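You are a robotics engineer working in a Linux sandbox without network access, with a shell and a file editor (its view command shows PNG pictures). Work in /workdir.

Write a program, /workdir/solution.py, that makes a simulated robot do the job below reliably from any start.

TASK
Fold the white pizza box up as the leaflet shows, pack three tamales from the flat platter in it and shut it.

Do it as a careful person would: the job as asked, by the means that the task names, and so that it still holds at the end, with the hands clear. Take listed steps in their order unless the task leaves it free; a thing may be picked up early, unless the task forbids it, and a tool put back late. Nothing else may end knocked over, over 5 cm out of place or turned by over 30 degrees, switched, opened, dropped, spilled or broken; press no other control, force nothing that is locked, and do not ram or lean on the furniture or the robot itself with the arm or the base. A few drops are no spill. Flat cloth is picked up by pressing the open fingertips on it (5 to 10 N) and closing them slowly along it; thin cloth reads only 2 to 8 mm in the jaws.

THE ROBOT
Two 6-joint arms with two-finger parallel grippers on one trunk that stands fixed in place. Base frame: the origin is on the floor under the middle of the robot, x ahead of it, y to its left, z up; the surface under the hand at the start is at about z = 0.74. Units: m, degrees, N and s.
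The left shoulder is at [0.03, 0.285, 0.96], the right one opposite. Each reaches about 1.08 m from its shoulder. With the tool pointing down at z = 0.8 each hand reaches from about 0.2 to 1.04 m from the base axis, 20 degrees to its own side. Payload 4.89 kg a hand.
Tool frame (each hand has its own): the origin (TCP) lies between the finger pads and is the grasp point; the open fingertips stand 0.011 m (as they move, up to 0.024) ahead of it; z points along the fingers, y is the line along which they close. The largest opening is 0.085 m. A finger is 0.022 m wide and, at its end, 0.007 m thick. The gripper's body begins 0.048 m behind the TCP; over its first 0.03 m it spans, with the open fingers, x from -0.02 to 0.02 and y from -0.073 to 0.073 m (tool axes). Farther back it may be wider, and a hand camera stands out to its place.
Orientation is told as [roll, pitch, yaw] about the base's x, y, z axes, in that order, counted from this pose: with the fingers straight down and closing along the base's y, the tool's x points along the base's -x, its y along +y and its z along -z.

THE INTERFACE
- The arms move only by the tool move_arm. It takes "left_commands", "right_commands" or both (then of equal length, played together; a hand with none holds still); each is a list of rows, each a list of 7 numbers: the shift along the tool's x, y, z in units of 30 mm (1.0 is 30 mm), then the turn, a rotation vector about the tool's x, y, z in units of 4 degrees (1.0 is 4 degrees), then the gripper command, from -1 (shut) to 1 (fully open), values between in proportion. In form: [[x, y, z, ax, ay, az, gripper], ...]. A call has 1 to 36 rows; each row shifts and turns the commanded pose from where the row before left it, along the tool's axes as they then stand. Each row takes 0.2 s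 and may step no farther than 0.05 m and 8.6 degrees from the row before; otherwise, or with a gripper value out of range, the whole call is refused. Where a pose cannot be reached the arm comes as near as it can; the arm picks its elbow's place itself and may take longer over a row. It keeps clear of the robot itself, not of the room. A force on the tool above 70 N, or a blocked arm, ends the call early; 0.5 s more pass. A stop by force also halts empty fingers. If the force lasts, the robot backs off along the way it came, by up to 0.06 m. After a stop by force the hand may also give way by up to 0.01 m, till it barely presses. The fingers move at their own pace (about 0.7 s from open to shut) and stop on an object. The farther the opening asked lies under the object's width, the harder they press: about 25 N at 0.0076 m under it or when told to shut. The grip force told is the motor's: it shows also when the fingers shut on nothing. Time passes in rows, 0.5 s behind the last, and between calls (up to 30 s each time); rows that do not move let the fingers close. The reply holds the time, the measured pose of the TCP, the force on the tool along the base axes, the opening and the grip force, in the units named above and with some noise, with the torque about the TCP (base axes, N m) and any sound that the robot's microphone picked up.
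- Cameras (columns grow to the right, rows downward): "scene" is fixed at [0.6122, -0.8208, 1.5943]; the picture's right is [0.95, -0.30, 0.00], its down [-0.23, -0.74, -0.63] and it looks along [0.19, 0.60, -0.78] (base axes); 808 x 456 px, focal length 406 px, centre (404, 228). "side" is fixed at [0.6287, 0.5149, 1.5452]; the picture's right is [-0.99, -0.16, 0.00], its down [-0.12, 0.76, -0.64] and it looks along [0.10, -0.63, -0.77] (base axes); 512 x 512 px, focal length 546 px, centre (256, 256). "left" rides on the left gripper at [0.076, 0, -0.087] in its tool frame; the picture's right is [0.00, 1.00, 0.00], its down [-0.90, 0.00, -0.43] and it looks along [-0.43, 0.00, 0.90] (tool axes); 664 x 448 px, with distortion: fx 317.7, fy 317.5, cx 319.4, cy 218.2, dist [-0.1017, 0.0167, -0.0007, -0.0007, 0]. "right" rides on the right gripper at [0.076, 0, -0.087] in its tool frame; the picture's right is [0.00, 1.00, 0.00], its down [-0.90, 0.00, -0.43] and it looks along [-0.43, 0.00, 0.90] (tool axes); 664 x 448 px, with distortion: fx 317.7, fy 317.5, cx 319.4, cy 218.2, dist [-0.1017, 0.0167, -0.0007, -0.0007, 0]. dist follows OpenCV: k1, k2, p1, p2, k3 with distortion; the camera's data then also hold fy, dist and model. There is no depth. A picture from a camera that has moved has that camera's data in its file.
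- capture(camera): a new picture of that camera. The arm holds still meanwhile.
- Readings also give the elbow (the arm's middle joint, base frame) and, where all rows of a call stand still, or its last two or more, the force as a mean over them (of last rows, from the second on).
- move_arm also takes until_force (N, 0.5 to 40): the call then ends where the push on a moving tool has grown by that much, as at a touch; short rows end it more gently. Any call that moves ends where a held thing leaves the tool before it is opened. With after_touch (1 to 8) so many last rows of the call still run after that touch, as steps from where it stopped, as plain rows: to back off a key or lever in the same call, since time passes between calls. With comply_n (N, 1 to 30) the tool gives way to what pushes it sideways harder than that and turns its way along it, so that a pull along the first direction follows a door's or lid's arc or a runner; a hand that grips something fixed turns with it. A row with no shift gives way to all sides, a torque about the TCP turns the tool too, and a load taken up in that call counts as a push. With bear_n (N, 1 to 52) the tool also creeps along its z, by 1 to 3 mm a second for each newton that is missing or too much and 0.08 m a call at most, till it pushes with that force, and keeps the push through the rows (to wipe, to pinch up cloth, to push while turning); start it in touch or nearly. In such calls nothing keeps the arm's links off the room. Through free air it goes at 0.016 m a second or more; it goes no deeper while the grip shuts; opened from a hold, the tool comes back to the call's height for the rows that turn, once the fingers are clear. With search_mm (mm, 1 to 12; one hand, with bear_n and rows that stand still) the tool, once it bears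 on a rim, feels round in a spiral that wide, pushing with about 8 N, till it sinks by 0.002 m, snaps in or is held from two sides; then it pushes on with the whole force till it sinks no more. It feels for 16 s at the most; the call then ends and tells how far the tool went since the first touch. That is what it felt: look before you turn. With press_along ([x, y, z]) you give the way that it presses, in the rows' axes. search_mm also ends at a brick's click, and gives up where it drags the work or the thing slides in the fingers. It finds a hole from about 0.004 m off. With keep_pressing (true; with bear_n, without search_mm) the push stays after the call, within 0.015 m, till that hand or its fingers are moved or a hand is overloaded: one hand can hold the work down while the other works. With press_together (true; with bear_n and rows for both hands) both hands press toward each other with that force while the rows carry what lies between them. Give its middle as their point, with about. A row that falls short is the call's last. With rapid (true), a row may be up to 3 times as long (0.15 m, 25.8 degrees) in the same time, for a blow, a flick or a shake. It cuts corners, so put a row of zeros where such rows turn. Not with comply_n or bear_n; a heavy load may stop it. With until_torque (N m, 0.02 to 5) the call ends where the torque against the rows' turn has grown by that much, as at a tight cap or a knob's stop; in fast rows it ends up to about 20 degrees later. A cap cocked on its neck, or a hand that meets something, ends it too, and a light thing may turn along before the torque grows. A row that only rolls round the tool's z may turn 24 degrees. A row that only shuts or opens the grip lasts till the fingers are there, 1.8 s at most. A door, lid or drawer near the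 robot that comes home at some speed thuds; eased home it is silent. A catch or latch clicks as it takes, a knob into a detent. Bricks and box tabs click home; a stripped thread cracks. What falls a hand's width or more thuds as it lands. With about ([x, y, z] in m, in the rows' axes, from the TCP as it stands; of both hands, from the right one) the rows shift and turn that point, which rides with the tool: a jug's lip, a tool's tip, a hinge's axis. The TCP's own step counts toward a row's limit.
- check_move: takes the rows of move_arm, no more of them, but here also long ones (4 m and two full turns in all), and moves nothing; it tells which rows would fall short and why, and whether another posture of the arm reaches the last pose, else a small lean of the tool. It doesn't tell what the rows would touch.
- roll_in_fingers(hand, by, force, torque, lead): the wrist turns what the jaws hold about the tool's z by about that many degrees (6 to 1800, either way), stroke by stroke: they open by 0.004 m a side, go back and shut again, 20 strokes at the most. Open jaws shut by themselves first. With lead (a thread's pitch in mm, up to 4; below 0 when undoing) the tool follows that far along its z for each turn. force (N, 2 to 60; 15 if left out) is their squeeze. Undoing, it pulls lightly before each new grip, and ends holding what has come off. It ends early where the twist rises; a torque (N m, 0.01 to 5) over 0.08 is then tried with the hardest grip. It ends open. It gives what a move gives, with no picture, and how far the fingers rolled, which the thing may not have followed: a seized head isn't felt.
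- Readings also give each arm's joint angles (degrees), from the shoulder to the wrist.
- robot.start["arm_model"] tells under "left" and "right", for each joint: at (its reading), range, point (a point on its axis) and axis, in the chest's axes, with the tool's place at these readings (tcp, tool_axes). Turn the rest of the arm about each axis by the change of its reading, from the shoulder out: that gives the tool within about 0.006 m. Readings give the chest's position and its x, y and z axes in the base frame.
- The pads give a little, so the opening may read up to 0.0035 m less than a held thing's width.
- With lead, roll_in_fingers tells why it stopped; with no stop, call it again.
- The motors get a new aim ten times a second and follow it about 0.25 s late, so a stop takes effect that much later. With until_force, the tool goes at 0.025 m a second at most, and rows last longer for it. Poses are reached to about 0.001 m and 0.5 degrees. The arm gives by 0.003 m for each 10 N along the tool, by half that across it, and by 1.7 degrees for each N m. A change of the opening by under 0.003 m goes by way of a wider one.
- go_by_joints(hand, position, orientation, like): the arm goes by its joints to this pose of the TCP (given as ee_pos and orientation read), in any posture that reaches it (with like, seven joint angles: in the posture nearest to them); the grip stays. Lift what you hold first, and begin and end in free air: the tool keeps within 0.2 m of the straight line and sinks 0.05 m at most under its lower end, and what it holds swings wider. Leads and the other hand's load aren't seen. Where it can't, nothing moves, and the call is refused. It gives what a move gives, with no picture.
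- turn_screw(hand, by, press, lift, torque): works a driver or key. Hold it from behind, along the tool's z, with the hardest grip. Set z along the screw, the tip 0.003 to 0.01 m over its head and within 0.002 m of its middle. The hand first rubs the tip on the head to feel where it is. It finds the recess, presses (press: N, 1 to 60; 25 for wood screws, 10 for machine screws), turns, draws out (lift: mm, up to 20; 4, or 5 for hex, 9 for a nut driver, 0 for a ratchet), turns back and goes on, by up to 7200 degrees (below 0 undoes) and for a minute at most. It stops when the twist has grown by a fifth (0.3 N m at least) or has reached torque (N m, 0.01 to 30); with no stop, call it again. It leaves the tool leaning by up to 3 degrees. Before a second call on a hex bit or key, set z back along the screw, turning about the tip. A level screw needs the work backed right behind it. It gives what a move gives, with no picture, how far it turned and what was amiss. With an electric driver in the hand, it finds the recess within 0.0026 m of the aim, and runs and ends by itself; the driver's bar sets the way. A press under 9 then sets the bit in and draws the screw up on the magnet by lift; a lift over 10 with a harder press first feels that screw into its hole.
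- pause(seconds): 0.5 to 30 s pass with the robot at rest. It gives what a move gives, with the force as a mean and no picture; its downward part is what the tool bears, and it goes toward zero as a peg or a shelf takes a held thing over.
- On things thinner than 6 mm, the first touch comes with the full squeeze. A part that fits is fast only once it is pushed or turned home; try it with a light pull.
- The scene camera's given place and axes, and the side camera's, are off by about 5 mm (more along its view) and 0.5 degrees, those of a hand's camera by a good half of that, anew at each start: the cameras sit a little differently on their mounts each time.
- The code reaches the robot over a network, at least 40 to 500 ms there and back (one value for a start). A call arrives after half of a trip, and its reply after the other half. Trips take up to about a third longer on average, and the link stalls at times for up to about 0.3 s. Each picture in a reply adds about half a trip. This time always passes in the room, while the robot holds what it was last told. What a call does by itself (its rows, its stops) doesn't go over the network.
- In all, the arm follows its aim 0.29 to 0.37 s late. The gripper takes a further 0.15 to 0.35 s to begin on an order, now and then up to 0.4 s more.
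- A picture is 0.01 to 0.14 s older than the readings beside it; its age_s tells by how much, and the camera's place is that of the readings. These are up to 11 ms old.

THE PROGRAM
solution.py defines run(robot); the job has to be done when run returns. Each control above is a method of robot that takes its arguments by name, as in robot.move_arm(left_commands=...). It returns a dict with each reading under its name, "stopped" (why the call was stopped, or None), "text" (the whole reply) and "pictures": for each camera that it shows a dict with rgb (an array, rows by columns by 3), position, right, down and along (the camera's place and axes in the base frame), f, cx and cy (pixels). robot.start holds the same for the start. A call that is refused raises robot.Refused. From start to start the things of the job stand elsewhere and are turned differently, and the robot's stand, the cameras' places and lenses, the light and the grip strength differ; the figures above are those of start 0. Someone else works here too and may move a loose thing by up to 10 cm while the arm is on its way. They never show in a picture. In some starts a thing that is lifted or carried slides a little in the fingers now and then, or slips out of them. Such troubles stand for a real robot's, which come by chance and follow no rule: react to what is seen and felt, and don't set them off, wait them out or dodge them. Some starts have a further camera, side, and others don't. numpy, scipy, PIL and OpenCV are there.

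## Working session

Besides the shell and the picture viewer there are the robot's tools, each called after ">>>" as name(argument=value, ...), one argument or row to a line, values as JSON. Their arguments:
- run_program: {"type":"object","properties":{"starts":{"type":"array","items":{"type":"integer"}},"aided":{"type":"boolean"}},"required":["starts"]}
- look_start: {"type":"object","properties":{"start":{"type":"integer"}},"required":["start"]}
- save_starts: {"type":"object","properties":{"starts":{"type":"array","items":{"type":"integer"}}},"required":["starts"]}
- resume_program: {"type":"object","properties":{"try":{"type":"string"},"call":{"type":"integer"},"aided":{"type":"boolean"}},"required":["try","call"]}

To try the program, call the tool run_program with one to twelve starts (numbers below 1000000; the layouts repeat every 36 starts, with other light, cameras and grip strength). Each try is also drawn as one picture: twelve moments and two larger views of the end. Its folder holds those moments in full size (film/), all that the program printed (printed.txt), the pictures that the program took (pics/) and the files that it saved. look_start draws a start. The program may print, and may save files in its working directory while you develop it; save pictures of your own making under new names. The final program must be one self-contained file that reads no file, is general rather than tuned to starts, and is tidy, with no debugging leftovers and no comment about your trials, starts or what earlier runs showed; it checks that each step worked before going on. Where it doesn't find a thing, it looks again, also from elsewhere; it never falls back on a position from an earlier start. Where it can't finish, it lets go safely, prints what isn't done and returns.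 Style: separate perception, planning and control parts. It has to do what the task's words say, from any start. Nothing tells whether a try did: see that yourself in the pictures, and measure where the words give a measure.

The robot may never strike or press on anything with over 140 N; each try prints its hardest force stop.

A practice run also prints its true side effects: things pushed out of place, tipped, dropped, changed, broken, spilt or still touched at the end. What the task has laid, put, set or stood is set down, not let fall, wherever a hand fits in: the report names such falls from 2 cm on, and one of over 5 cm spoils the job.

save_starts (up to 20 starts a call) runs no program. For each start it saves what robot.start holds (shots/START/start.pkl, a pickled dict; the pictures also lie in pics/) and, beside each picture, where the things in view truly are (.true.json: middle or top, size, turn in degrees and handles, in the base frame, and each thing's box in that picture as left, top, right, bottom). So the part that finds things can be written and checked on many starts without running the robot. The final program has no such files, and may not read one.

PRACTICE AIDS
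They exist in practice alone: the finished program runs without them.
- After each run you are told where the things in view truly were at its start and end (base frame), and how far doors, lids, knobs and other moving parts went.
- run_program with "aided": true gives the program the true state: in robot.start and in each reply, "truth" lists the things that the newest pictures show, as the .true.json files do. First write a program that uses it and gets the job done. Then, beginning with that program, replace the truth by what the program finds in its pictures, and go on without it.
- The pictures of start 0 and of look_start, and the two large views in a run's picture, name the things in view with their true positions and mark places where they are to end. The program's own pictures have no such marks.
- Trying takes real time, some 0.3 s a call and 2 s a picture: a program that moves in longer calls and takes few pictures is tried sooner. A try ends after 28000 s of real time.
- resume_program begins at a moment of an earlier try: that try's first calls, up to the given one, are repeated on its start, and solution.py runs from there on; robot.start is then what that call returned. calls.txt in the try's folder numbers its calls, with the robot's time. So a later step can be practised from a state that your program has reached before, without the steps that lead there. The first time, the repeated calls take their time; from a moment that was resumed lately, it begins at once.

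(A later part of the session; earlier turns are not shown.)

```bash
cd /workdir && cat src/c_perception.py
```

```text
# ====================================================================== perception

def look_up(image, pixels):
    """Interpolated values of an image at an array of pixels; 0 outside of it."""
    flat = pixels.reshape(-1, 2)
    padded = np.zeros((len(flat) // 1000 + 1, 1000, 2), np.float32)
    padded.reshape(-1, 2)[:len(flat)] = flat
    values = cv2.remap(image, padded, None, cv2.INTER_LINEAR)
    return values.reshape(-1, *image.shape[2:])[:len(flat)].reshape(pixels.shape[:-1] + image.shape[2:])


class Lens:
    """What is learnt about a hand camera: the error of its given place (mm, degrees) and its colour cast."""

    def __init__(self):
        self.error, self.tint = np.zeros(6), np.ones(3, np.float32)


class View:
    """One picture of a hand camera, with the hand's own fingers masked out."""

    def __init__(self, picture, lens, opening):
        self.picture, self.lens, self.opening = picture, lens, opening
        self.rgb = cv2.GaussianBlur(picture["rgb"].astype(np.float32), (0, 0), 0.8) / lens.tint
        rows, columns = np.indices(self.rgb.shape[:2])
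        x, y = np.abs(columns - picture["cx"]) / picture["f"], (rows - picture["cy"]) / picture["f"]
        fingers = (y > 0.04) & (x < 0.16 + 0.0045 * opening + 1.9 * np.maximum(0, y - 0.24))
        between = (y < 0.5) & (x < 0.0036 * opening - 0.05)
        self.clear = np.float32(~fingers | between)
        red, green, blue = cv2.split(self.rgb)
        self.paleness = blue - 0.75 * red
        card = (blue > 0.8 * red) & (green < 1.25 * red) & (green > 70)
        wood = (blue < 0.72 * red) & (red > 50)
        self.cardness = (np.float32(card) - wood) * self.clear

    def camera(self, nudge=0.0):
        error = self.lens.error + nudge
        axes = np.column_stack([self.picture[key] for key in ("right", "down", "along")])
        return (self.picture["position"] + axes @ error[:3] / 1000,
                axes @ Rotation.from_rotvec(error[3:], degrees=True).as_matrix())

    def project(self, points, nudge=0.0):
        eye, axes = self.camera(nudge)
        x, y, z = np.moveaxis((points - eye) @ axes, -1, 0)
        z = np.maximum(z, 1e-3)
        x, y = x / z, y / z
        r = np.minimum(x * x + y * y, 3.0)
        k1, k2, p1, p2, k3 = self.picture.get("dist", (0, 0, 0, 0, 0))
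        radial = 1 + r * (k1 + r * (k2 + r * k3))
        x, y = x * radial + 2 * p1 * x * y + p2 * (r + 2 * x * x), y * radial + 2 * p2 * x * y + p1 * (r + 2 * y * y)
        return np.stack([self.picture["cx"] + self.picture["f"] * x,
                         self.picture["cy"] + self.picture.get("fy", self.picture["f"]) * y], axis=-1)

    def colours(self, points):
        """Red, green and blue at points in the room; 0 where the view doesn't show them."""
        pixels = self.project(points)
        return np.moveaxis(look_up(self.rgb, pixels), -1, 0) * (look_up(self.clear, pixels) > 0.99)


class Rims:
    """The places in a view where a white face of the box should end against something brown."""

    def __init__(self, view, box, panels=PANELS, anywhere=False):
        self.view = view
        eye, _ = view.camera()
        rim = np.flatnonzero(np.isin(BLANK.panel, [i for i, name in enumerate(PANELS) if name in panels]))
        points, facing = box.points(rim), box.directions(rim, BLANK.facing)
        pixels = view.project(points)
        distance = np.linalg.norm(eye - points, axis=1, keepdims=True)
        sight, pixel = (eye - points) / distance, distance / view.picture["f"]
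        keep = (np.sum(sight * facing, axis=1) > 0.1) & (anywhere | (look_up(view.clear, pixels) > 0.99))
        rim, points, facing, pixels, sight, pixel = (a[keep] for a in (rim, points, facing, pixels, sight, pixel))
        edgewise = np.cross(box.directions(rim, BLANK.outward), facing)
        across = np.cross(sight, edgewise)
        across /= np.linalg.norm(across, axis=1, keepdims=True)
        cut_width = -np.sum(across * facing, axis=1) * CARD / 1000 / pixel[:, 0] * BLANK.is_cut[rim]
        inside, _ = box.first_hit(eye, points - 1.5 * pixel * across)
        _, beyond = box.first_hit(eye, points + 2.5 * pixel * across)
        keep = (inside == BLANK.panel[rim]) & (np.isinf(beyond) | ((cut_width > 1.5) & (beyond > -1)))
        self.rim, self.points, self.across, self.pixels = rim[keep], points[keep], across[keep], pixels[keep]
        self.is_outline = np.isinf(beyond[keep])
        tangent = view.project(self.points + edgewise[keep] * 0.001) - self.pixels
        normal = tangent[:, ::-1] * (1, -1) / (np.linalg.norm(tangent, axis=1, keepdims=True) + 1e-9)
        stretch = np.sum(normal * (view.project(self.points + self.across * 0.001) - self.pixels), axis=1)
        self.normals, self.per_mm = normal * np.sign(stretch)[:, None], np.abs(stretch)

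    def measure(self, reach):
        """Offsets (pixels) of the edges that the picture shows within `reach` mm, and which rims have one."""
        limit = (reach * self.per_mm + 1.0)[:, None]
        half = int(min(limit.max(initial=0), 40)) + 4
        steps = np.arange(-half, half + 1.0)
        pixels = self.pixels[:, None] + steps[:, None] * self.normals[:, None]
        pale, clear = look_up(self.view.paleness, pixels), look_up(self.view.clear, pixels) > 0.99
        drop = pale[:, :-2] - pale[:, 2:]
        before, middle, after, steps = drop[:, :-2], drop[:, 1:-1], drop[:, 2:], steps[2:-2]
        is_edge = ((middle > 7) & (middle >= before) & (middle > after) & (pale[:, :-4] > 0)
                   & (pale[:, 4:] < 0.5 * pale[:, :-4]) & clear[:, :-4] & clear[:, 4:] & (np.abs(steps) <= limit))
        merit = is_edge * np.minimum(middle, 30) * np.exp(-(steps / limit) ** 2)
        best = np.arange(len(merit)), merit.argmax(axis=1)
        bend = np.minimum(before[best] - 2 * middle[best] + after[best], -1e-6)
        return steps[best[1]] + np.clip((before[best] - after[best]) / (2 * bend), -1, 1), is_edge[best]


class Fit:
    """Adjusts the box, its loose creases and, if asked, the lenses till its rims lie on the edges seen."""

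    LENS_SPREAD = [3.0, 3.0, 3.0, 0.4, 0.4, 0.4]

    def __init__(self, views, box, loose=(), panels=PANELS, lenses=(), reaches=(7, 4, 2, 1)):
        self.views, self.box, self.panels, self.lenses = views, box, panels, list(lenses)
        self.loose = [name for name in loose if name in panels]
        for reach in reaches:
            self._adjust(reach)
        found = np.concatenate([Rims(view, self.box, panels).measure(0.7)[1] for view in views])
        self.found, self.share = found.sum(), found.sum() / (len(found) + 4)

    def _adjust(self, reach):
        box = self.box
        variants = [box.changed(*step) for step in np.eye(3) * 0.1]
        variants += [box.changed(angles={name: box.angles[name] + 0.1}) for name in self.loose]
        slopes, offsets, scales = [], [], []
        for view in self.views:
            rims = Rims(view, box, self.panels)
            offset, found = rims.measure(reach)
            moved = [view.project(variant.points(rims.rim)) for variant in variants]
            moved += [view.project(rims.points, nudge) if lens is view.lens else rims.pixels
                      for lens in self.lenses for nudge in np.eye(6) * 0.1]
            slope = np.sum((np.array(moved) - rims.pixels) * rims.normals, axis=2).T / 0.1
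            glare = np.ones(len(slope))
            slopes.append(np.column_stack([slope, glare])[found])
            offsets.append(offset[found])
            scales.append(np.hypot(0.5, rims.per_mm * np.where(BLANK.is_cut[rims.rim], 0.4, 1.2))[found])
        slope, offset, scale = np.vstack(slopes), np.concatenate(offsets), np.concatenate(scales)
        spread = np.array([8, 8, 4] + [8] * len(self.loose) + self.LENS_SPREAD * len(self.lenses) + [0.4])
        prior = np.concatenate([np.zeros(len(variants)), *(lens.error for lens in self.lenses), [0]])
        step = np.zeros(len(spread))
        for lenience in (3 * reach, reach, 1.5, 1.5):
            weight = 0.2 / (scale ** 2 + ((offset - slope @ step) / lenience) ** 2)
            information = slope.T @ (slope * weight[:, None]) + np.diag(spread ** -2.0)
            step = np.linalg.solve(information, slope.T @ (weight * offset) - prior / spread ** 2)
        doubt = np.sqrt(np.diag(np.linalg.inv(information)))
        self.doubt = np.linalg.norm(doubt[:3] * (1, 1, 2))
        self.box = box.changed(*step[:3], {name: box.angles[name] + d for name, d in zip(self.loose, step[3:])})
        for i, lens in enumerate(self.lenses):
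            lens.error = lens.error + step[len(variants) + 6 * i:][:6]


def search_pose(views, box, panels, reach, swing, step):
    """The pose within `reach` mm and `swing` degrees that has card inside the box's outline and wood outside."""
    line = np.arange(-(reach // step), reach // step + 1) * step
    shifts = np.array([(a, b, 0.0) for a in line for b in line if np.hypot(a, b) <= reach])
    turns = np.linspace(-swing, swing, 2 * int(swing / step * 2.5) + 1)
    moves = box.frame.point(shifts)[:, None]
    scores = -0.02 / step * (np.linalg.norm(shifts, axis=1) + 3 * np.abs(turns)[:, None])
    for view in views:
        rims = Rims(view, box, panels, anywhere=True)
        chosen = np.flatnonzero(rims.is_outline)[::max(1, step // 3)]
        for sign in (1, -1):
            probes = rims.points[chosen] - sign * step / 1000 * rims.across[chosen] - box.frame.origin
            for i, angle in enumerate(turns):
                scores[i] += sign * look_up(view.cardness, view.project(moves + probes @ turn(UP, angle).T)).sum(axis=1)
    i, j = np.unravel_index(scores.argmax(), scores.shape)
    return box.changed(*shifts[j, :2], turns[i])


def search_angles(views, box, choices):
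    """The box folded as the one of the choices says whose panels' rims show best."""
    panels = [name for name in PANELS if hangs_on(name, choices[0])]

    def support(candidate):
        return sum(np.sum(Rims(view, candidate, panels).measure(1.5)[1] - 0.4) for view in views)

    return max([box] + [box.changed(angles=angles) for angles in choices], key=support)


def locate_box(views, box, loose=(), unsure=(), reach=130, swing=36):
    """Fits the box near where it is thought to be.  `unsure` holds lists of the ways in which creases may stand."""
    unknown = {name for choices in unsure for name in choices[0]}
    sure = [name for name in PANELS if not hangs_on(name, unknown)]
    fit = Fit(views, box, loose, sure)
    for searches in ([(16, 4, 4)], [(reach, swing, 18), (24, 6, 6)]):
        if fit.share > 0.8 and fit.doubt < 2:
            break
        start = box
        for search in searches:
            start = search_pose(views, start, sure, *search)
        fit = max(fit, Fit(views, start, loose, sure), key=lambda f: f.found * f.share)
    if not unsure:
        return fit
    box = fit.box
    for choices in unsure:
        box = search_angles(views, box, choices)
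    return Fit(views, box, [name for name in PANELS if name in {*loose, *unknown}], reaches=(3, 2, 1))


def sweep(name, low, high):
    return [{name: angle} for angle in np.arange(low, high, 4.0)]


def learn_tint(view, box):
    """The white card tells a camera's colour cast."""
    spots = box.frame.point([(u, v, CARD) for u in range(-70, 71, 10) for v in range(-190, 350, 10)])
    colours = view.colours(spots).T
    colours = colours[(colours.min(axis=1) > 60) & (colours.max(axis=1) < 245)]
    if len(colours) > 30:
        view.lens.tint = view.lens.tint * np.float32(np.median(colours / colours[:, 1:2], axis=0))


def table_grid(height, x0, x1, y0, y1, step):
    x, y = np.meshgrid(np.arange(x0, x1, step), np.arange(y0, y1, step))
    return np.dstack([x, y, np.full_like(x, height)])


def find_table_edge(views, height):
    """The x at which the light floor gives way to the darker table top."""
    spots = table_grid(height, 0.4, 0.85, -0.5, 0.4, 0.002)[::3]
    steps = 0.0
    for view in views:
        red, green, blue = view.colours(spots)
        shade = np.where((red > 1.25 * blue) & (red > 40), np.log(green + 5), np.nan)
        steps = steps + np.nansum(np.clip(shade[:, :-4] - shade[:, 4:], -0.3, 0.3), axis=0)
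    if steps.max() < 8:
        raise Trouble("the table's edge isn't seen")
    return spots[0, steps.argmax() + 2, 0]


def is_husk(red, green, blue):
    return (green - blue > 0.63 * (red - blue)) & (green < 1.02 * red) & (blue < 0.84 * green) & (red > 50)


def find_platter(views, height, edge):
    """Points of the table at which the platter shows."""
    spots = table_grid(height + 0.008, edge + 0.015, 1.15, -0.55, 0.5, 0.004)
    covered = np.zeros(spots.shape[:2], np.uint8)
    for view in views:
        red, green, blue = view.colours(spots)
        covered |= (green > 1.2 * red) & (green > 35)
    return spots[cv2.morphologyEx(covered, cv2.MORPH_OPEN, np.ones((3, 3), np.uint8)) > 0]


def husk_map(views, box, spots):
    """For each spot of the table: 1 if husk lies over it, -1 if none does, 0 if it is hidden."""
    by_box = np.all(np.abs(box.frame.local(spots)[..., :2]) < 200, axis=-1)
    votes = np.zeros(spots.shape[:2], np.float32)
    for view in views:
        low, high = view.colours(spots + UP * 0.012), view.colours(spots + UP * 0.025)
        shown = np.minimum(low[1], high[1]) > 25
        if by_box.any():
            shown[by_box] &= box.first_hit(view.camera()[0], spots[by_box] + UP * 0.012)[1] > 0
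        votes += np.where(is_husk(*low) & is_husk(*high), 1.5, -1.0) * shown
    return np.sign(votes)


def tamale_stencil(yaw):
    """Matches a tamale in a husk map of 2 mm cells: husk within its outline and none around it."""
    dy, dx = (np.indices((77, 77)) - 38) * 2.0
    along, across = np.abs(dx * cosd(yaw) + dy * sind(yaw)), np.abs(dy * cosd(yaw) - dx * sind(yaw))
    outside = np.maximum(along - TAMALE[0] / 2, across - TAMALE[1] / 2)
    core, halo = outside < -3, (outside > 3) & (outside < 9)
    return np.float32(core / core.sum() - halo / halo.sum()) / 2


def find_tamales(views, box, edge, around=None):
    """Frames at the tamales in view, with u along their length; the clearest first."""
    bounds = (edge, 1.15, -0.7, 0.5) if around is None else np.add(np.repeat(around[:2], 2), (-0.2, 0.2, -0.2, 0.2))
    spots = table_grid(box.frame.origin[2], *bounds, 0.002)
    votes = husk_map(views, box, spots) * (spots[..., 0] > edge + 0.005)
    found, yaws = [], np.arange(0, 180, 7.5)
    while len(found) < 8:
        scores = np.array([cv2.filter2D(votes, -1, tamale_stencil(yaw), borderType=cv2.BORDER_CONSTANT) for yaw in yaws])
        if scores.max() < 0.55:
            break
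        best, *peak = np.unravel_index(scores.argmax(), scores.shape)
        frame = Frame(spots[tuple(peak)], yaws[best])
        for _ in range(2):
            local = frame.local(spots)[..., :2]
            outside = np.max(np.abs(local) - np.array(TAMALE[:2]) / 2, axis=-1)
            husk = local[((votes > 0) & (outside < 4)) | ((votes == 0) & (outside < 0))]
            (uu, uv), (_, vv) = np.cov(husk.T)
            frame = Frame(frame.point((*husk.mean(axis=0), 0)), frame.yaw + np.degrees(np.arctan2(2 * uv, uu - vv)) / 2)
        found.append(frame)
        votes[outside < 7] = -1
    return found


class Eyes:
    """Keeps track of the box, the table and the platter through the hand cameras."""

    def __init__(self, robot, arms):
        self.robot, self.arms = robot, arms
        self.lenses = {hand: Lens() for hand in HANDS}
        self.box = self.edge = self.platter = None
        self.unsure, self.fixed = [], set()

    @property
    def height(self):
        return self.box.frame.origin[2]

    def take(self, hands=HANDS):
        return [View(self.robot.capture(camera=hand)["pictures"][hand], self.lenses[hand], self.arms.opening(hand))
                for hand in hands]

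    def discover(self):
        """Finds the flat blank anywhere on the table; returns the views, with their colour cast taken out."""
        self.lenses = {hand: Lens() for hand in HANDS}
        views = self.take()
        self.box = locate_box(views, Box(Frame([0.8, -0.12, NOMINAL_HEIGHT], 180)), reach=290, swing=180).box
        for view in views:
            learn_tint(view, self.box)
        views = [View(view.picture, view.lens, view.opening) for view in views]
        self.calibrate(views)
        self.edge = find_table_edge(views, self.height)
        self.platter = find_platter(views, self.height, self.edge)
        return views

    def calibrate(self, views, height=None):
        """Learns where the cameras sit from views of the blank at rest."""
        frame = Frame([*self.box.frame.origin[:2], height or self.height], self.box.frame.yaw)
        fit = Fit(views, Box(frame), lenses=self.lenses.values(), reaches=(8, 5, 3, 2, 1, 1))
        if fit.share < 0.8 or fit.found < 100:
            raise Trouble("the views of the flat box don't agree")
        self.box = fit.box

    def expect(self, angles=None, unsure=(), frame=None):
        """Notes what a move should do to the box, and which creases may then stand otherwise."""
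        self.box = Box(frame or self.box.frame, {**self.box.angles, **(angles or {})})
        self.unsure = list(unsure)

    def track(self, views, **search):
        loose = [name for name, angle in self.box.angles.items() if abs(angle) > 5 and name not in self.fixed]
        fit = locate_box(views, self.box, loose, self.unsure, **search)
        least = 0.35 if self.box.frame.is_near(fit.box.frame, 8, 3) else 0.5
        if fit.share < least or fit.doubt > 2.5:
            raise Trouble("the box isn't seen clearly")
        self.box, self.unsure = fit.box, []
```

```bash
cd /workdir && cat dev/hook.py dev/lfull.py dev/lr.py lrun.sh mv.sh mk.py; ls runs | tail -20; ls runs/030_start38
```

```text
# ---- development hooks (not part of the final program)
import pickle, traceback
SH={'right side':('side',1),'left side':('side',-1),'right front ear':('ear',1,-1),'left front ear':('ear',-1,-1),'right back ear':('ear',1,1),'left back ear':('ear',-1,1),'front wall':'front','wall top':'top','inner wall':'inner','back wall':'back','lid':'lid','right lid wing':('wing',1),'left lid wing':('wing',-1),'lid flap':'flap'}
PIV={'right side':(86.5,0),'left side':(-86.5,0),'front wall':(0,-91.6),'back wall':(0,91.6)}
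ECHO=False; NCALL=[0]; TRUTH={}; NOW=[0]; SAVE=True
def nm(n): return n if isinstance(n,str) else n[0][0].upper()+''.join('+' if k>0 else '-' for k in n[1:])
def log(*a):
    s=f'#{NCALL[0]} {NOW[0]:.0f}s '+' '.join(map(str,a))
    if ECHO: print(s)
    else: open('log.txt','a').write(s+'\n')
def true_frame():
    T={k[16:]:t for k,t in TRUTH.items() if k.startswith('white pizza box')}
    if '' not in T: return None
    a=[(0,0)]+[uv for n,uv in PIV.items() if n in T]; b=[T['']['centre'][:2]]+[T[n]['pivot'][:2] for n in PIV if n in T]
    a=np.array(a)/1000; b=np.array(b); y0=np.radians(T['']['yaw'])
    H=(a-a.mean(0)).T@(b-b.mean(0))+0.01*np.array([[np.cos(y0),np.sin(y0)],[0,0]])
    y=np.arctan2(H[0,1]-H[1,0],H[0,0]+H[1,1]); R=np.array([[np.cos(y),-np.sin(y)],[np.sin(y),np.cos(y)]])
    return Frame([*(b.mean(0)-R@a.mean(0)),0.74],np.degrees(y))
def true_angles(): return {SH[k[16:]]:t['now'] for k,t in TRUTH.items() if k[16:] in SH}
def state():
    f=true_frame(); return (f'{f.origin[0]*1000:.0f},{f.origin[1]*1000:.0f},{f.yaw:.0f} ' if f else '')+' '.join(f'{nm(n)}={a:.0f}' for n,a in true_angles().items() if abs(a)>1.5)
class Spy:
    def __init__(s,r): s._r=r; s.start=r.start; s.Refused=r.Refused
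    def __getattr__(s,k):
        def f(**kw):
            r=getattr(s._r,k)(**kw); NCALL[0]+=1; NOW[0]=r.get('time_s',NOW[0])
            if k!='capture' or kw['camera']=='left': TRUTH.clear()
            for i,t in enumerate(r.get('truth',[])): TRUTH[t['name']+(str(np.round(t['centre'],2)) if t['name']=='tamale' else '')]=t
            ex={a:b for a,b in r.items() if isinstance(b,(str,list)) and b and not a.startswith(('left_','right_','chest','text','truth','left joints','right joints','taken'))}
            if ex: log(str(ex)[:200])
            if k!='capture' and not ECHO:
                g=lambda h:f"{np.round(np.array(r[h+'_ee_pos'])*1000).astype(int).tolist()} F{np.round(r[h+'_ft_force']).astype(int).tolist()} o{r[h+'_opening']*1000:.1f}"
                tm=[(*np.round(np.array(t['centre'])*1000).astype(int).tolist(),t['yaw'],t.get('tilt')) for t in r.get('truth',[]) if t['name']=='tamale']
                open('moves.txt','a').write(f"#{NCALL[0]} {NOW[0]:.0f}s L{g('left')} R{g('right')} {state()} {tm}\n")
            return r
        return f
_locate=locate_box
def locate_box(views,box,loose=(),unsure=(),**kw):
    f=_locate(views,box,loose,unsure,**kw); T=true_frame(); ta=true_angles(); un={n for c in unsure for n in c[0]}
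    e=np.round([*T.local(f.box.frame.origin)[:2],wrap(f.box.frame.yaw-T.yaw)],1).tolist() if T else ''
    o=f.box.frame
    log(f'look {o.origin[0]*1000:.0f},{o.origin[1]*1000:.0f},{wrap(o.yaw):.0f} err{e} n{f.found} s{f.share:.2f} d{f.doubt:.1f}',' '.join(f"{nm(n)}={a:.0f}"+(f'({ta[n]:.0f})' if n in ta else '') for n,a in f.box.angles.items() if n in un or abs(ta.get(n,a)-a)>4))
    if SAVE:
        vs=[({**v.picture,'rgb':cv2.imencode('.png',v.picture['rgb'])[1]},v.lens.error,v.lens.tint,v.opening) for v in views]
        pickle.dump((vs,(box.frame.origin,box.frame.yaw,box.angles),list(loose),list(unsure),kw,(o.origin,o.yaw,f.box.angles),dict(TRUTH)),open(f'look_{NCALL[0]:03d}.pkl','wb'))
    return f
_cal=Eyes.calibrate
def cal(s,views,height=None):
    _cal(s,views,height); T=true_frame(); log('cal',np.round([*T.local(s.box.frame.origin),wrap(s.box.frame.yaw-T.yaw)],1) if T else s.box.frame.origin,s.edge,[l.error.round(1).tolist() for l in s.lenses.values()])
Eyes.calibrate=cal
_ft=find_tamales
def find_tamales(views,box,edge,around=None):
    out=_ft(views,box,edge,around); tr=[t for t in TRUTH.values() if t['name']=='tamale']; o=[]
    for t in out:
        k=min(tr,key=lambda a:np.hypot(*(t.origin[:2]-a['centre'][:2])),default=None)
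        o.append(f"{t.origin[0]*1000:.0f},{t.origin[1]*1000:.0f},{t.yaw:.0f}"+(str(np.round([*t.local(k['centre'])[:2],wrap(2*(k['yaw']-t.yaw))/2]).astype(int).tolist()) if k else ''))
    log('tamales',*o); return out
find_tamales.__name__='ft'
_persist=Job.persist
def persist(s,words,step):
    def st():
        log('==',words)
        try: step()
        except Trouble as e: log('TROUBLE',e,'|',state()); raise
    return _persist(s,words,st)
Job.persist=persist
_run=run
def run(robot):
    try: _run(Spy(robot))
    except Exception: log(traceback.format_exc()); print('CRASH')
    log('END',state())
"""Own rough model with cameras, for logic tests of the whole program."""
import sys,time,pickle; sys.path.insert(0,'/workdir/dev')
import numpy as np, mujoco, cv2
from lsim import Sim,Rot,R0
LY=pickle.load(open('/workdir/dev/layouts.pkl','rb'))
K=np.array([[317.7,0,319.4],[0,317.5,218.2],[0,0,1]]); DIST=np.array([-0.1017,0.0167,-0.0007,-0.0007,0])
CA=np.array([[0,1,0],[-0.9026,0,-0.4305],[-0.4305,0,0.9026]]).T
_g=np.dstack(np.meshgrid(np.arange(332)*2+.5,np.arange(224)*2+.5)).reshape(-1,1,2)
_u=cv2.undistortPoints(_g,K,DIST).reshape(-1,2); RAYS=np.c_[_u,np.ones(len(_u))]; RAYS/=np.linalg.norm(RAYS,axis=1,keepdims=True)
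class Full(Sim):
    spare=None; hook=None
    def __init__(s,n,seed=0):
        L=LY[n]; super().__init__(L['box'][:2],L['box'][2],L['tam'],L['edge'],seed=seed); s.edge=L['edge']
        s.lens={h:(s.rng.normal(size=3)*0.0018,Rot.from_rotvec(s.rng.normal(size=3)*0.2,degrees=True).as_matrix()) for h in('left','right')}
        m=s.m; s.col=np.zeros((m.ngeom+1,3)); s.card=np.zeros(m.ngeom+1,bool); s.minspare={'left':99,'right':99}
            n=m.geom(g).name
            s.col[g]=(140,102,80) if n=='table' else (70,120,135) if n=='platter' else (220,200,148) if n.startswith('tam') else (35,35,35) if '_' in n else (215,215,215)
            s.card[g]=s.col[g,0]==215
            if n.endswith(('_cam','_stalk')): m.geom_group[g]=3
        s.col[-1]=(215,170,115)
    def capture(s,camera):
        m,d=s.m,s.d; s.step({},0.1); b=d.body(camera); R=b.xmat.reshape(3,3); pos=b.xpos+R@[.076,0,-.087]; A=R@CA
        dp,dR=s.lens[camera]; eye=pos+A@dp; V=np.ascontiguousarray(RAYS@(A@dR).T); n=len(V); gid=np.zeros(n,np.int32); dist=np.zeros(n)
        grp=np.array([1,0,0,0,0,0],np.uint8)
        try: mujoco.mj_multiRay(m,d,eye,V.ravel(),grp,1,-1,gid,dist,n,3.)
        except TypeError: mujoco.mj_multiRay(m,d,eye,V.ravel(),grp,1,-1,gid,dist,None,n,3.)
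        im=s.col[gid]; c=np.flatnonzero(s.card[gid]); bd=m.geom_bodyid[gid[c]]; N=d.xmat[bd][:,[2,5,8]]
        z=np.sum((eye+V[c]*dist[c,None]-d.xpos[bd])*N,1); im[c]*=(0.8+0.2*np.abs(N[:,2]))[:,None]; im[c[np.abs(z)<0.00143]]=(135,105,75)
        im=cv2.resize(im.reshape(224,332,3).astype(np.float32),(664,448),interpolation=cv2.INTER_LINEAR)
        pic=dict(rgb=np.uint8(np.clip(im,0,255)),position=pos,right=A[:,0],down=A[:,1],along=A[:,2],f=317.7,fy=317.5,cx=319.4,cy=218.2,dist=DIST)
        return dict(pictures={camera:pic},truth=s.reply()['truth'],text='',stopped=None)
    def ang(s,n): return np.degrees(s.d.joint(n).qpos[0])
    def step(s,target,dur,until=None):
        for h,p in target.items():
            sp=Full.spare(h,(*p,0)); s.minspare[h]=min(s.minspare[h],sp)
            if sp<0: s.short=(h,sp)
        if s.hook: s.hook(s)
        return super().step(target,dur,until)
    def move_arm(s,**kw):
        s.short=None; r=super().move_arm(**kw)
        if not getattr(s,'locked',()) and s.ang('front wall')>82 and s.ang('wall top')+s.ang('inner wall')>150 and min(r['left_ee_pos'][2],r['right_ee_pos'][2])<0.8 and max(r['left_ee_pos'][2],r['right_ee_pos'][2])<0.816 and min(r['left_opening'],r['right_opening'])<0.002 and max(r['left_opening'],r['right_opening'])<0.02 and not getattr(s,'nolock',0):
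            s.lock_front(); r=s.reply(); r['heard']='click, click'
        if s.short: r['reach']=f'{s.short[0]} short by {s.short[1]:.1f}'
        return r
    def shove(s,what,dx,dy,dyaw=0):
        a=s.m.jnt_qposadr[s.m.body(what).jntadr[0]]; q=s.d.qpos; q[a:a+2]+=dx,dy
        q[a+3:a+7]=np.roll((Rot.from_euler('z',dyaw,degrees=True)*Rot.from_quat(np.roll(q[a+3:a+7],-1))).as_quat(),1); mujoco.mj_forward(s.m,s.d)
"""lr.py N[:k[:k_end]] ... : whole program on own model; states saved before each step"""
import glob,sys,os
exec(open('/workdir/dev/lfull.py').read())
for _f in sorted(glob.glob('/workdir/src/*.py'))+['/workdir/dev/hook.py']: exec(compile(open(_f).read(),_f,'exec'))
ECHO=True; SAVE=False; Full.spare=staticmethod(reach_to_spare)
os.makedirs('/tmp/st',exist_ok=True)
def save(j,r,path):
    pickle.dump((r,{k:v for k,v in j.__dict__.items() if k not in('robot','arms','eyes')},{k:v for k,v in j.arms.__dict__.items() if k!='robot'},{k:v for k,v in j.eyes.__dict__.items() if k not in('robot','arms')}),open(path,'wb'))
def load(n,k):
    r,a,b,c=pickle.load(open(f'/tmp/st/{n}_{k}.pkl','rb')); j=Job(Spy(r)); j.__dict__.update(a); j.arms.__dict__.update(b); j.eyes.__dict__.update(c); r.hits={}; return r,j
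def play(r,j,k0=0,k1=99,n=None):
    for k,(w,st) in enumerate(j.steps()):
        if k<k0 or k>k1: continue
        if n is not None: save(j,r,f'/tmp/st/{n}_{k}.pkl')
        if not j.persist(w,st): print('FAILED',w); return False
    return True
def report(r): log('END',state()); print({k:float(v) for k,v in r.hits.items() if v>4},{k:round(float(v)) for k,v in r.minspare.items()})
if __name__=='__main__' and len(sys.argv)>1 and sys.argv[0].endswith('lr.py'):
    for a in sys.argv[1:]:
        n,*k=map(int,a.split(':')); t0=time.time(); NCALL[0]=0
        if k: r,j=load(n,k[0])
        else: r=Full(n,n); j=Job(Spy(r))
        play(r,j,*(k+[0,99][len(k):]),n=n)
        if len(k)<2: j.let_go()
        report(r); print(time.time()-t0)
#!/bin/bash
export OMP_NUM_THREADS=1 OPENBLAS_NUM_THREADS=1
printf '%s\n' "$@" | xargs -P2 -I{} sh -c 'python3 /workdir/dev/lr.py {} > /tmp/l{}.txt 2>&1'
for n in "$@"; do echo "-- $n"; grep -hE "TROUBLE|FAILED|END|Error|^\{" /tmp/l$n.txt | cut -c1-250; done
#!/bin/bash
awk -v a=$2 -v b=$3 '{n=substr($1,2)+0} n>=a&&n<=b' runs/$1/moves.txt | sed -E 's/\[\(.*//; s/ \[\]$//; s/(S[+-]|front)=(89|90) //g' | cut -c1-${4:-190}
#!/usr/bin/env python3
"""mk.py [try:call] files... -> solution.py"""
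import sys,glob,py_compile
a=sys.argv[1:]; res=''
if ':' in a[0]:
    t,c=a.pop(0).split(':'); S={}
    for l in open(f'/workdir/runs/{t}/states.txt'): k,v=eval(l); S[k]=v
    k=max(k for k in S if k<=int(c)); res=f'\nRESUME={(int(c),S[k])!r}\n'
open('/workdir/solution.py','w').write(''.join(open(f).read() for f in a)+res); py_compile.compile('/workdir/solution.py',doraise=True)
026_start0
026_start108
026_start36
026_start72
027_start0
027_start108
027_start36
027_start72
028_start0
028_start108
028_start36
028_start72
029_start1
029_start2
029_start29
029_start5
030_start16
030_start3
030_start38
030_start65
calls.txt
film
film.png
log.txt
look_003.pkl
look_017.pkl
look_023.pkl
look_026.pkl
look_033.pkl
look_036.pkl
look_045.pkl
look_051.pkl
look_057.pkl
look_060.pkl
look_066.pkl
look_069.pkl
look_077.pkl
look_083.pkl
look_086.pkl
look_095.pkl
look_098.pkl
look_107.pkl
look_110.pkl
look_120.pkl
look_123.pkl
look_132.pkl
look_135.pkl
look_146.pkl
look_152.pkl
look_159.pkl
look_162.pkl
look_165.pkl
look_170.pkl
look_173.pkl
look_176.pkl
look_181.pkl
look_184.pkl
look_187.pkl
look_192.pkl
look_195.pkl
look_198.pkl
moves.txt
pics
printed.txt
solution.py
```

```bash
cd /workdir && sed -n '/locking the front/,$p' runs/030_start38/log.txt | cut -c1-260 | head -30; ./mv.sh 030_start38 146 160; grep -n -B1 -A3 "^15[234]" runs/030_start38/calls.txt | cut -c1-300 | head -20
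```

```text
#132 240s == locking the front wall
#135 244s look 766,-172,179 err[-0.1, -0.6, 0.1] n199 s0.88 d0.4 E+-=100(92)
#146 269s look 768,-173,179 err[-0.0, 0.2, 0.1] n138 s0.85 d0.7 front=13(9) top=0(9)
#152 286s look 769,-170,179 err[-0.8, -2.3, -0.2] n116 s0.79 d1.2 top=90(97) inner=29(42)
#153 289s {'stopped': 'stopped in row 12 (right hand): the force on the tool passed its limit at 70 N (the readings are from after the stop); the commanded pose is now the measured one', 'stops so far': '1, the
#153 289s TROUBLE stopped in row 12 (right hand): the force on the tool passed its limit at 70 N (the readings are from after the stop); the commanded pose is now the measured one | 769,-169,179 E+-=90 top=96 inner=64 front=89 E-+=93 E++=91 S-=90 S+=90 E--=90
#154 291s {'stops so far': '1, the hardest at 70 N'}
#155 293s {'stops so far': '1, the hardest at 70 N'}
#156 296s {'heard': 'thud', 'stops so far': '1, the hardest at 70 N'}
#157 300s {'heard': 'thud, thud', 'stops so far': '1, the hardest at 70 N'}
#159 300s look 769,-170,179 err[329.8, -659.1, 162.0] n0 s0.00 d13.9 front=64 top=90 inner=90
#160 303s {'stops so far': '1, the hardest at 70 N'}
#162 303s look 769,-170,179 err[329.8, -659.1, 162.0] n0 s0.00 d13.9 front=76 top=90 inner=90
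#163 308s {'stops so far': '1, the hardest at 70 N'}
#165 308s look 1031,-143,-132 err[588.2, -710.4, -148.8] n12 s0.03 d7.9 front=48 top=90 inner=90
#166 311s {'stops so far': '1, the hardest at 70 N'}
#167 312s {'stops so far': '1, the hardest at 70 N'}
#168 314s {'stops so far': '1, the hardest at 70 N'}
#170 314s look 769,-170,179 err[329.8, -659.1, 162.0] n0 s0.00 d13.9 front=64 top=90 inner=90
#171 319s {'stops so far': '1, the hardest at 70 N'}
#173 319s look 769,-170,179 err[329.8, -659.1, 162.0] n0 s0.00 d13.9 front=76 top=90 inner=90
#174 324s {'stops so far': '1, the hardest at 70 N'}
#176 324s look 1030,-149,-132 err[584.4, -715.0, -148.6] n11 s0.03 d7.9 front=48 top=90 inner=90
#177 328s {'stops so far': '1, the hardest at 70 N'}
#178 329s {'stops so far': '1, the hardest at 70 N'}
#179 332s {'stops so far': '1, the hardest at 70 N'}
#181 332s look 769,-170,179 err[328.8, -658.8, 162.0] n0 s0.00 d13.9 front=64 top=90 inner=90
#182 337s {'stops so far': '1, the hardest at 70 N'}
#184 337s look 769,-170,179 err[328.8, -658.8, 162.0] n0 s0.00 d13.9 front=76 top=90 inner=90
#185 342s {'stops so far': '1, the hardest at 70 N'}
#147 273s L[733, 62, 767] F[0, 0, 0] o0.1 R[768, -198, 769] F[-6, -4, 27] o0.0 768,-173,179 E++=91 E-+=93 S+=86 S-=82 top=9 front=9 E+-=92 E--=91 
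#148 278s L[734, -50, 864] F[0, 0, 2] o44.7 R[768, -198, 769] F[-5, -3, 27] o0.0 768,-173,179 inner=6 top=18 E++=91 E-+=93 S+=86 S-=82 E+-=92 front=81 E--=91 
#149 279s L[733, -50, 868] F[-1, 1, 0] o44.7 R[768, -198, 769] F[-5, -3, 26] o0.0 768,-172,179 inner=5 top=16 E++=91 E-+=93 S+=86 S-=82 E+-=92 front=82 E--=91 
#150 286s L[732, -81, 796] F[2, -1, 6] o45.7 R[768, -198, 769] F[-5, -2, 28] o0.0 768,-172,179 E+-=90 top=97 front=88 inner=42 E-+=93 E++=91 E--=90 
#153 289s L[734, -85, 787] F[-1, 1, 2] o20.5 R[769, -198, 769] F[-1, -1, 2] o0.0 769,-169,179 E+-=90 top=96 inner=64 E-+=93 E++=91 E--=90 
#154 291s L[734, -85, 788] F[0, -2, 3] o30.6 R[769, -198, 769] F[-1, 0, 3] o0.0 769,-169,179 E+-=90 top=96 inner=54 E-+=93 E++=91 E--=90 
#155 293s L[734, -84, 862] F[0, 0, -1] o30.9 R[767, -228, 837] F[0, -1, 0] o0.0 769,-156,179 E+-=90 top=86 inner=49 front=87 E++=91 E-+=93 back=2 E--=89 lid=2 
#156 296s L[661, 150, 1077] F[-1, 0, 0] o30.2 R[661, -308, 1080] F[0, 0, 1] o0.0 673,72,176 inner=32 E--=89 top=55 S-=85 front=48 E+-=89 E-+=92 
#157 300s L[720, 201, 1120] F[0, 0, 0] o85.1 R[720, -219, 1120] F[0, 0, 0] o84.5 261,364,17  
#160 303s L[757, 81, 1120] F[0, 1, -1] o85.1 R[757, -250, 1120] F[1, 0, 0] o84.5 261,364,17  
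151-151 285.7 s capture
152:152 285.8 s capture
153:153 289.1 s move_arm
154:154 291.4 s move_arm
155-155 293.2 s move_arm
156-156 295.6 s move_arm
157-157 299.7 s move_arm
```

```bash
cd /workdir && for r in 030_start3 030_start65 030_start16; do echo == $r; grep -E "TROUBLE|stopped|heard|END" runs/$r/log.txt | cut -c1-250; grep -c look runs/$r/log.txt; done; ./mv.sh 030_start16 17 24
```

```text
== 030_start3
#11 23s {'stopped': "stopped in row 13 (right hand): the force on the tool changed by as much as was asked; the commanded pose now lies on the row's line, as far along as the tool got", 'stopped in row 13 (ri
#166 391s {'heard': 'click, click'}
#243 578s {'stopped': "stopped in row 6 (left hand): the force on the tool changed by as much as was asked; the commanded pose now lies on the row's line, as far along as the tool got", 'stopped in row 6 (left 
#265 631s {'stopped': "stopped in row 9 (left hand): the force on the tool changed by as much as was asked; the commanded pose now lies on the row's line, as far along as the tool got", 'stopped in row 9 (left 
#286 682s {'stopped': "stopped in row 10 (left hand): the force on the tool changed by as much as was asked; the commanded pose now lies on the row's line, as far along as the tool got", 'stopped in row 10 (lef
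#326 791s END 716,-91,180 top=91 E++=90 back=88 E+-=90 front=90 inner=88 E-+=90 flap=86 lid=94 E--=90 W+=92
48
== 030_start65
#11 21s {'stopped': "stopped in row 14 (right hand): the force on the tool changed by as much as was asked; the commanded pose now lies on the row's line, as far along as the tool got", 'stopped in row 14 (ri
#134 294s {'heard': 'click, click'}
#212 468s {'stopped': "stopped in row 6 (left hand): the force on the tool changed by as much as was asked; the commanded pose now lies on the row's line, as far along as the tool got", 'stopped in row 6 (left 
#235 520s {'stopped': "stopped in row 5 (left hand): the force on the tool changed by as much as was asked; the commanded pose now lies on the row's line, as far along as the tool got", 'stopped in row 5 (left 
#257 572s {'stopped': "stopped in row 9 (left hand): the force on the tool changed by as much as was asked; the commanded pose now lies on the row's line, as far along as the tool got", 'stopped in row 9 (left 
#298 671s END 715,-231,-0 top=92 E--=90 front=90 inner=88 flap=86 lid=94 E+-=90 W-=92 S-=90 W+=93 S+=90
43
== 030_start16
#11 20s {'stopped': "stopped in row 13 (right hand): the force on the tool changed by as much as was asked; the commanded pose now lies on the row's line, as far along as the tool got", 'stopped in row 13 (ri
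#20 38s {'stopped': 'stopped in row 24 (right hand): the force on the tool passed its limit at 70 N (the readings are from after the stop); the commanded pose is now the measured one', 'stops so far': '1, the
#20 38s TROUBLE stopped in row 24 (right hand): the force on the tool passed its limit at 70 N (the readings are from after the stop); the commanded pose is now the measured one | 746,-201,179 
#157 335s {'heard': 'click, click', 'stops so far': '1, the hardest at 70 N'}
#236 509s {'stopped': "stopped in row 6 (left hand): the force on the tool changed by as much as was asked; the commanded pose now lies on the row's line, as far along as the tool got", 'stops so far': '1, the 
#258 557s {'stopped': "stopped in row 9 (left hand): the force on the tool changed by as much as was asked; the commanded pose now lies on the row's line, as far along as the tool got", 'stops so far': '1, the 
#280 606s {'stopped': "stopped in row 8 (left hand): the force on the tool changed by as much as was asked; the commanded pose now lies on the row's line, as far along as the tool got", 'stops so far': '1, the 
#320 703s END 671,-87,179 top=87 back=88 E++=90 E-+=90 front=90 inner=92 E+-=90 flap=86 E--=90 lid=94
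47
#18 31s L[853, -200, 776] F[1, 0, 0] o0.0 R[856, -461, 777] F[0, 0, 0] o0.0 859,-248,180  
#19 33s L[854, -204, 768] F[-5, 4, 12] o0.0 R[857, -460, 768] F[-4, -1, 15] o0.0 859,-248,180  
#20 38s L[697, -140, 769] F[-1, 0, 2] o0.0 R[704, -397, 769] F[0, 0, 0] o0.0 746,-201,179  
#21 40s L[684, -99, 828] F[0, 0, 0] o0.0 R[703, -414, 840] F[1, 1, 0] o0.0 746,-201,179  
#22 43s L[661, 152, 1080] F[0, 0, 0] o0.0 R[659, -494, 1080] F[0, 0, 0] o0.0 746,-201,179  
#23 46s L[724, 199, 1122] F[0, 0, 0] o85.1 R[721, -236, 1121] F[0, 1, 0] o85.0 746,-201,179  
```

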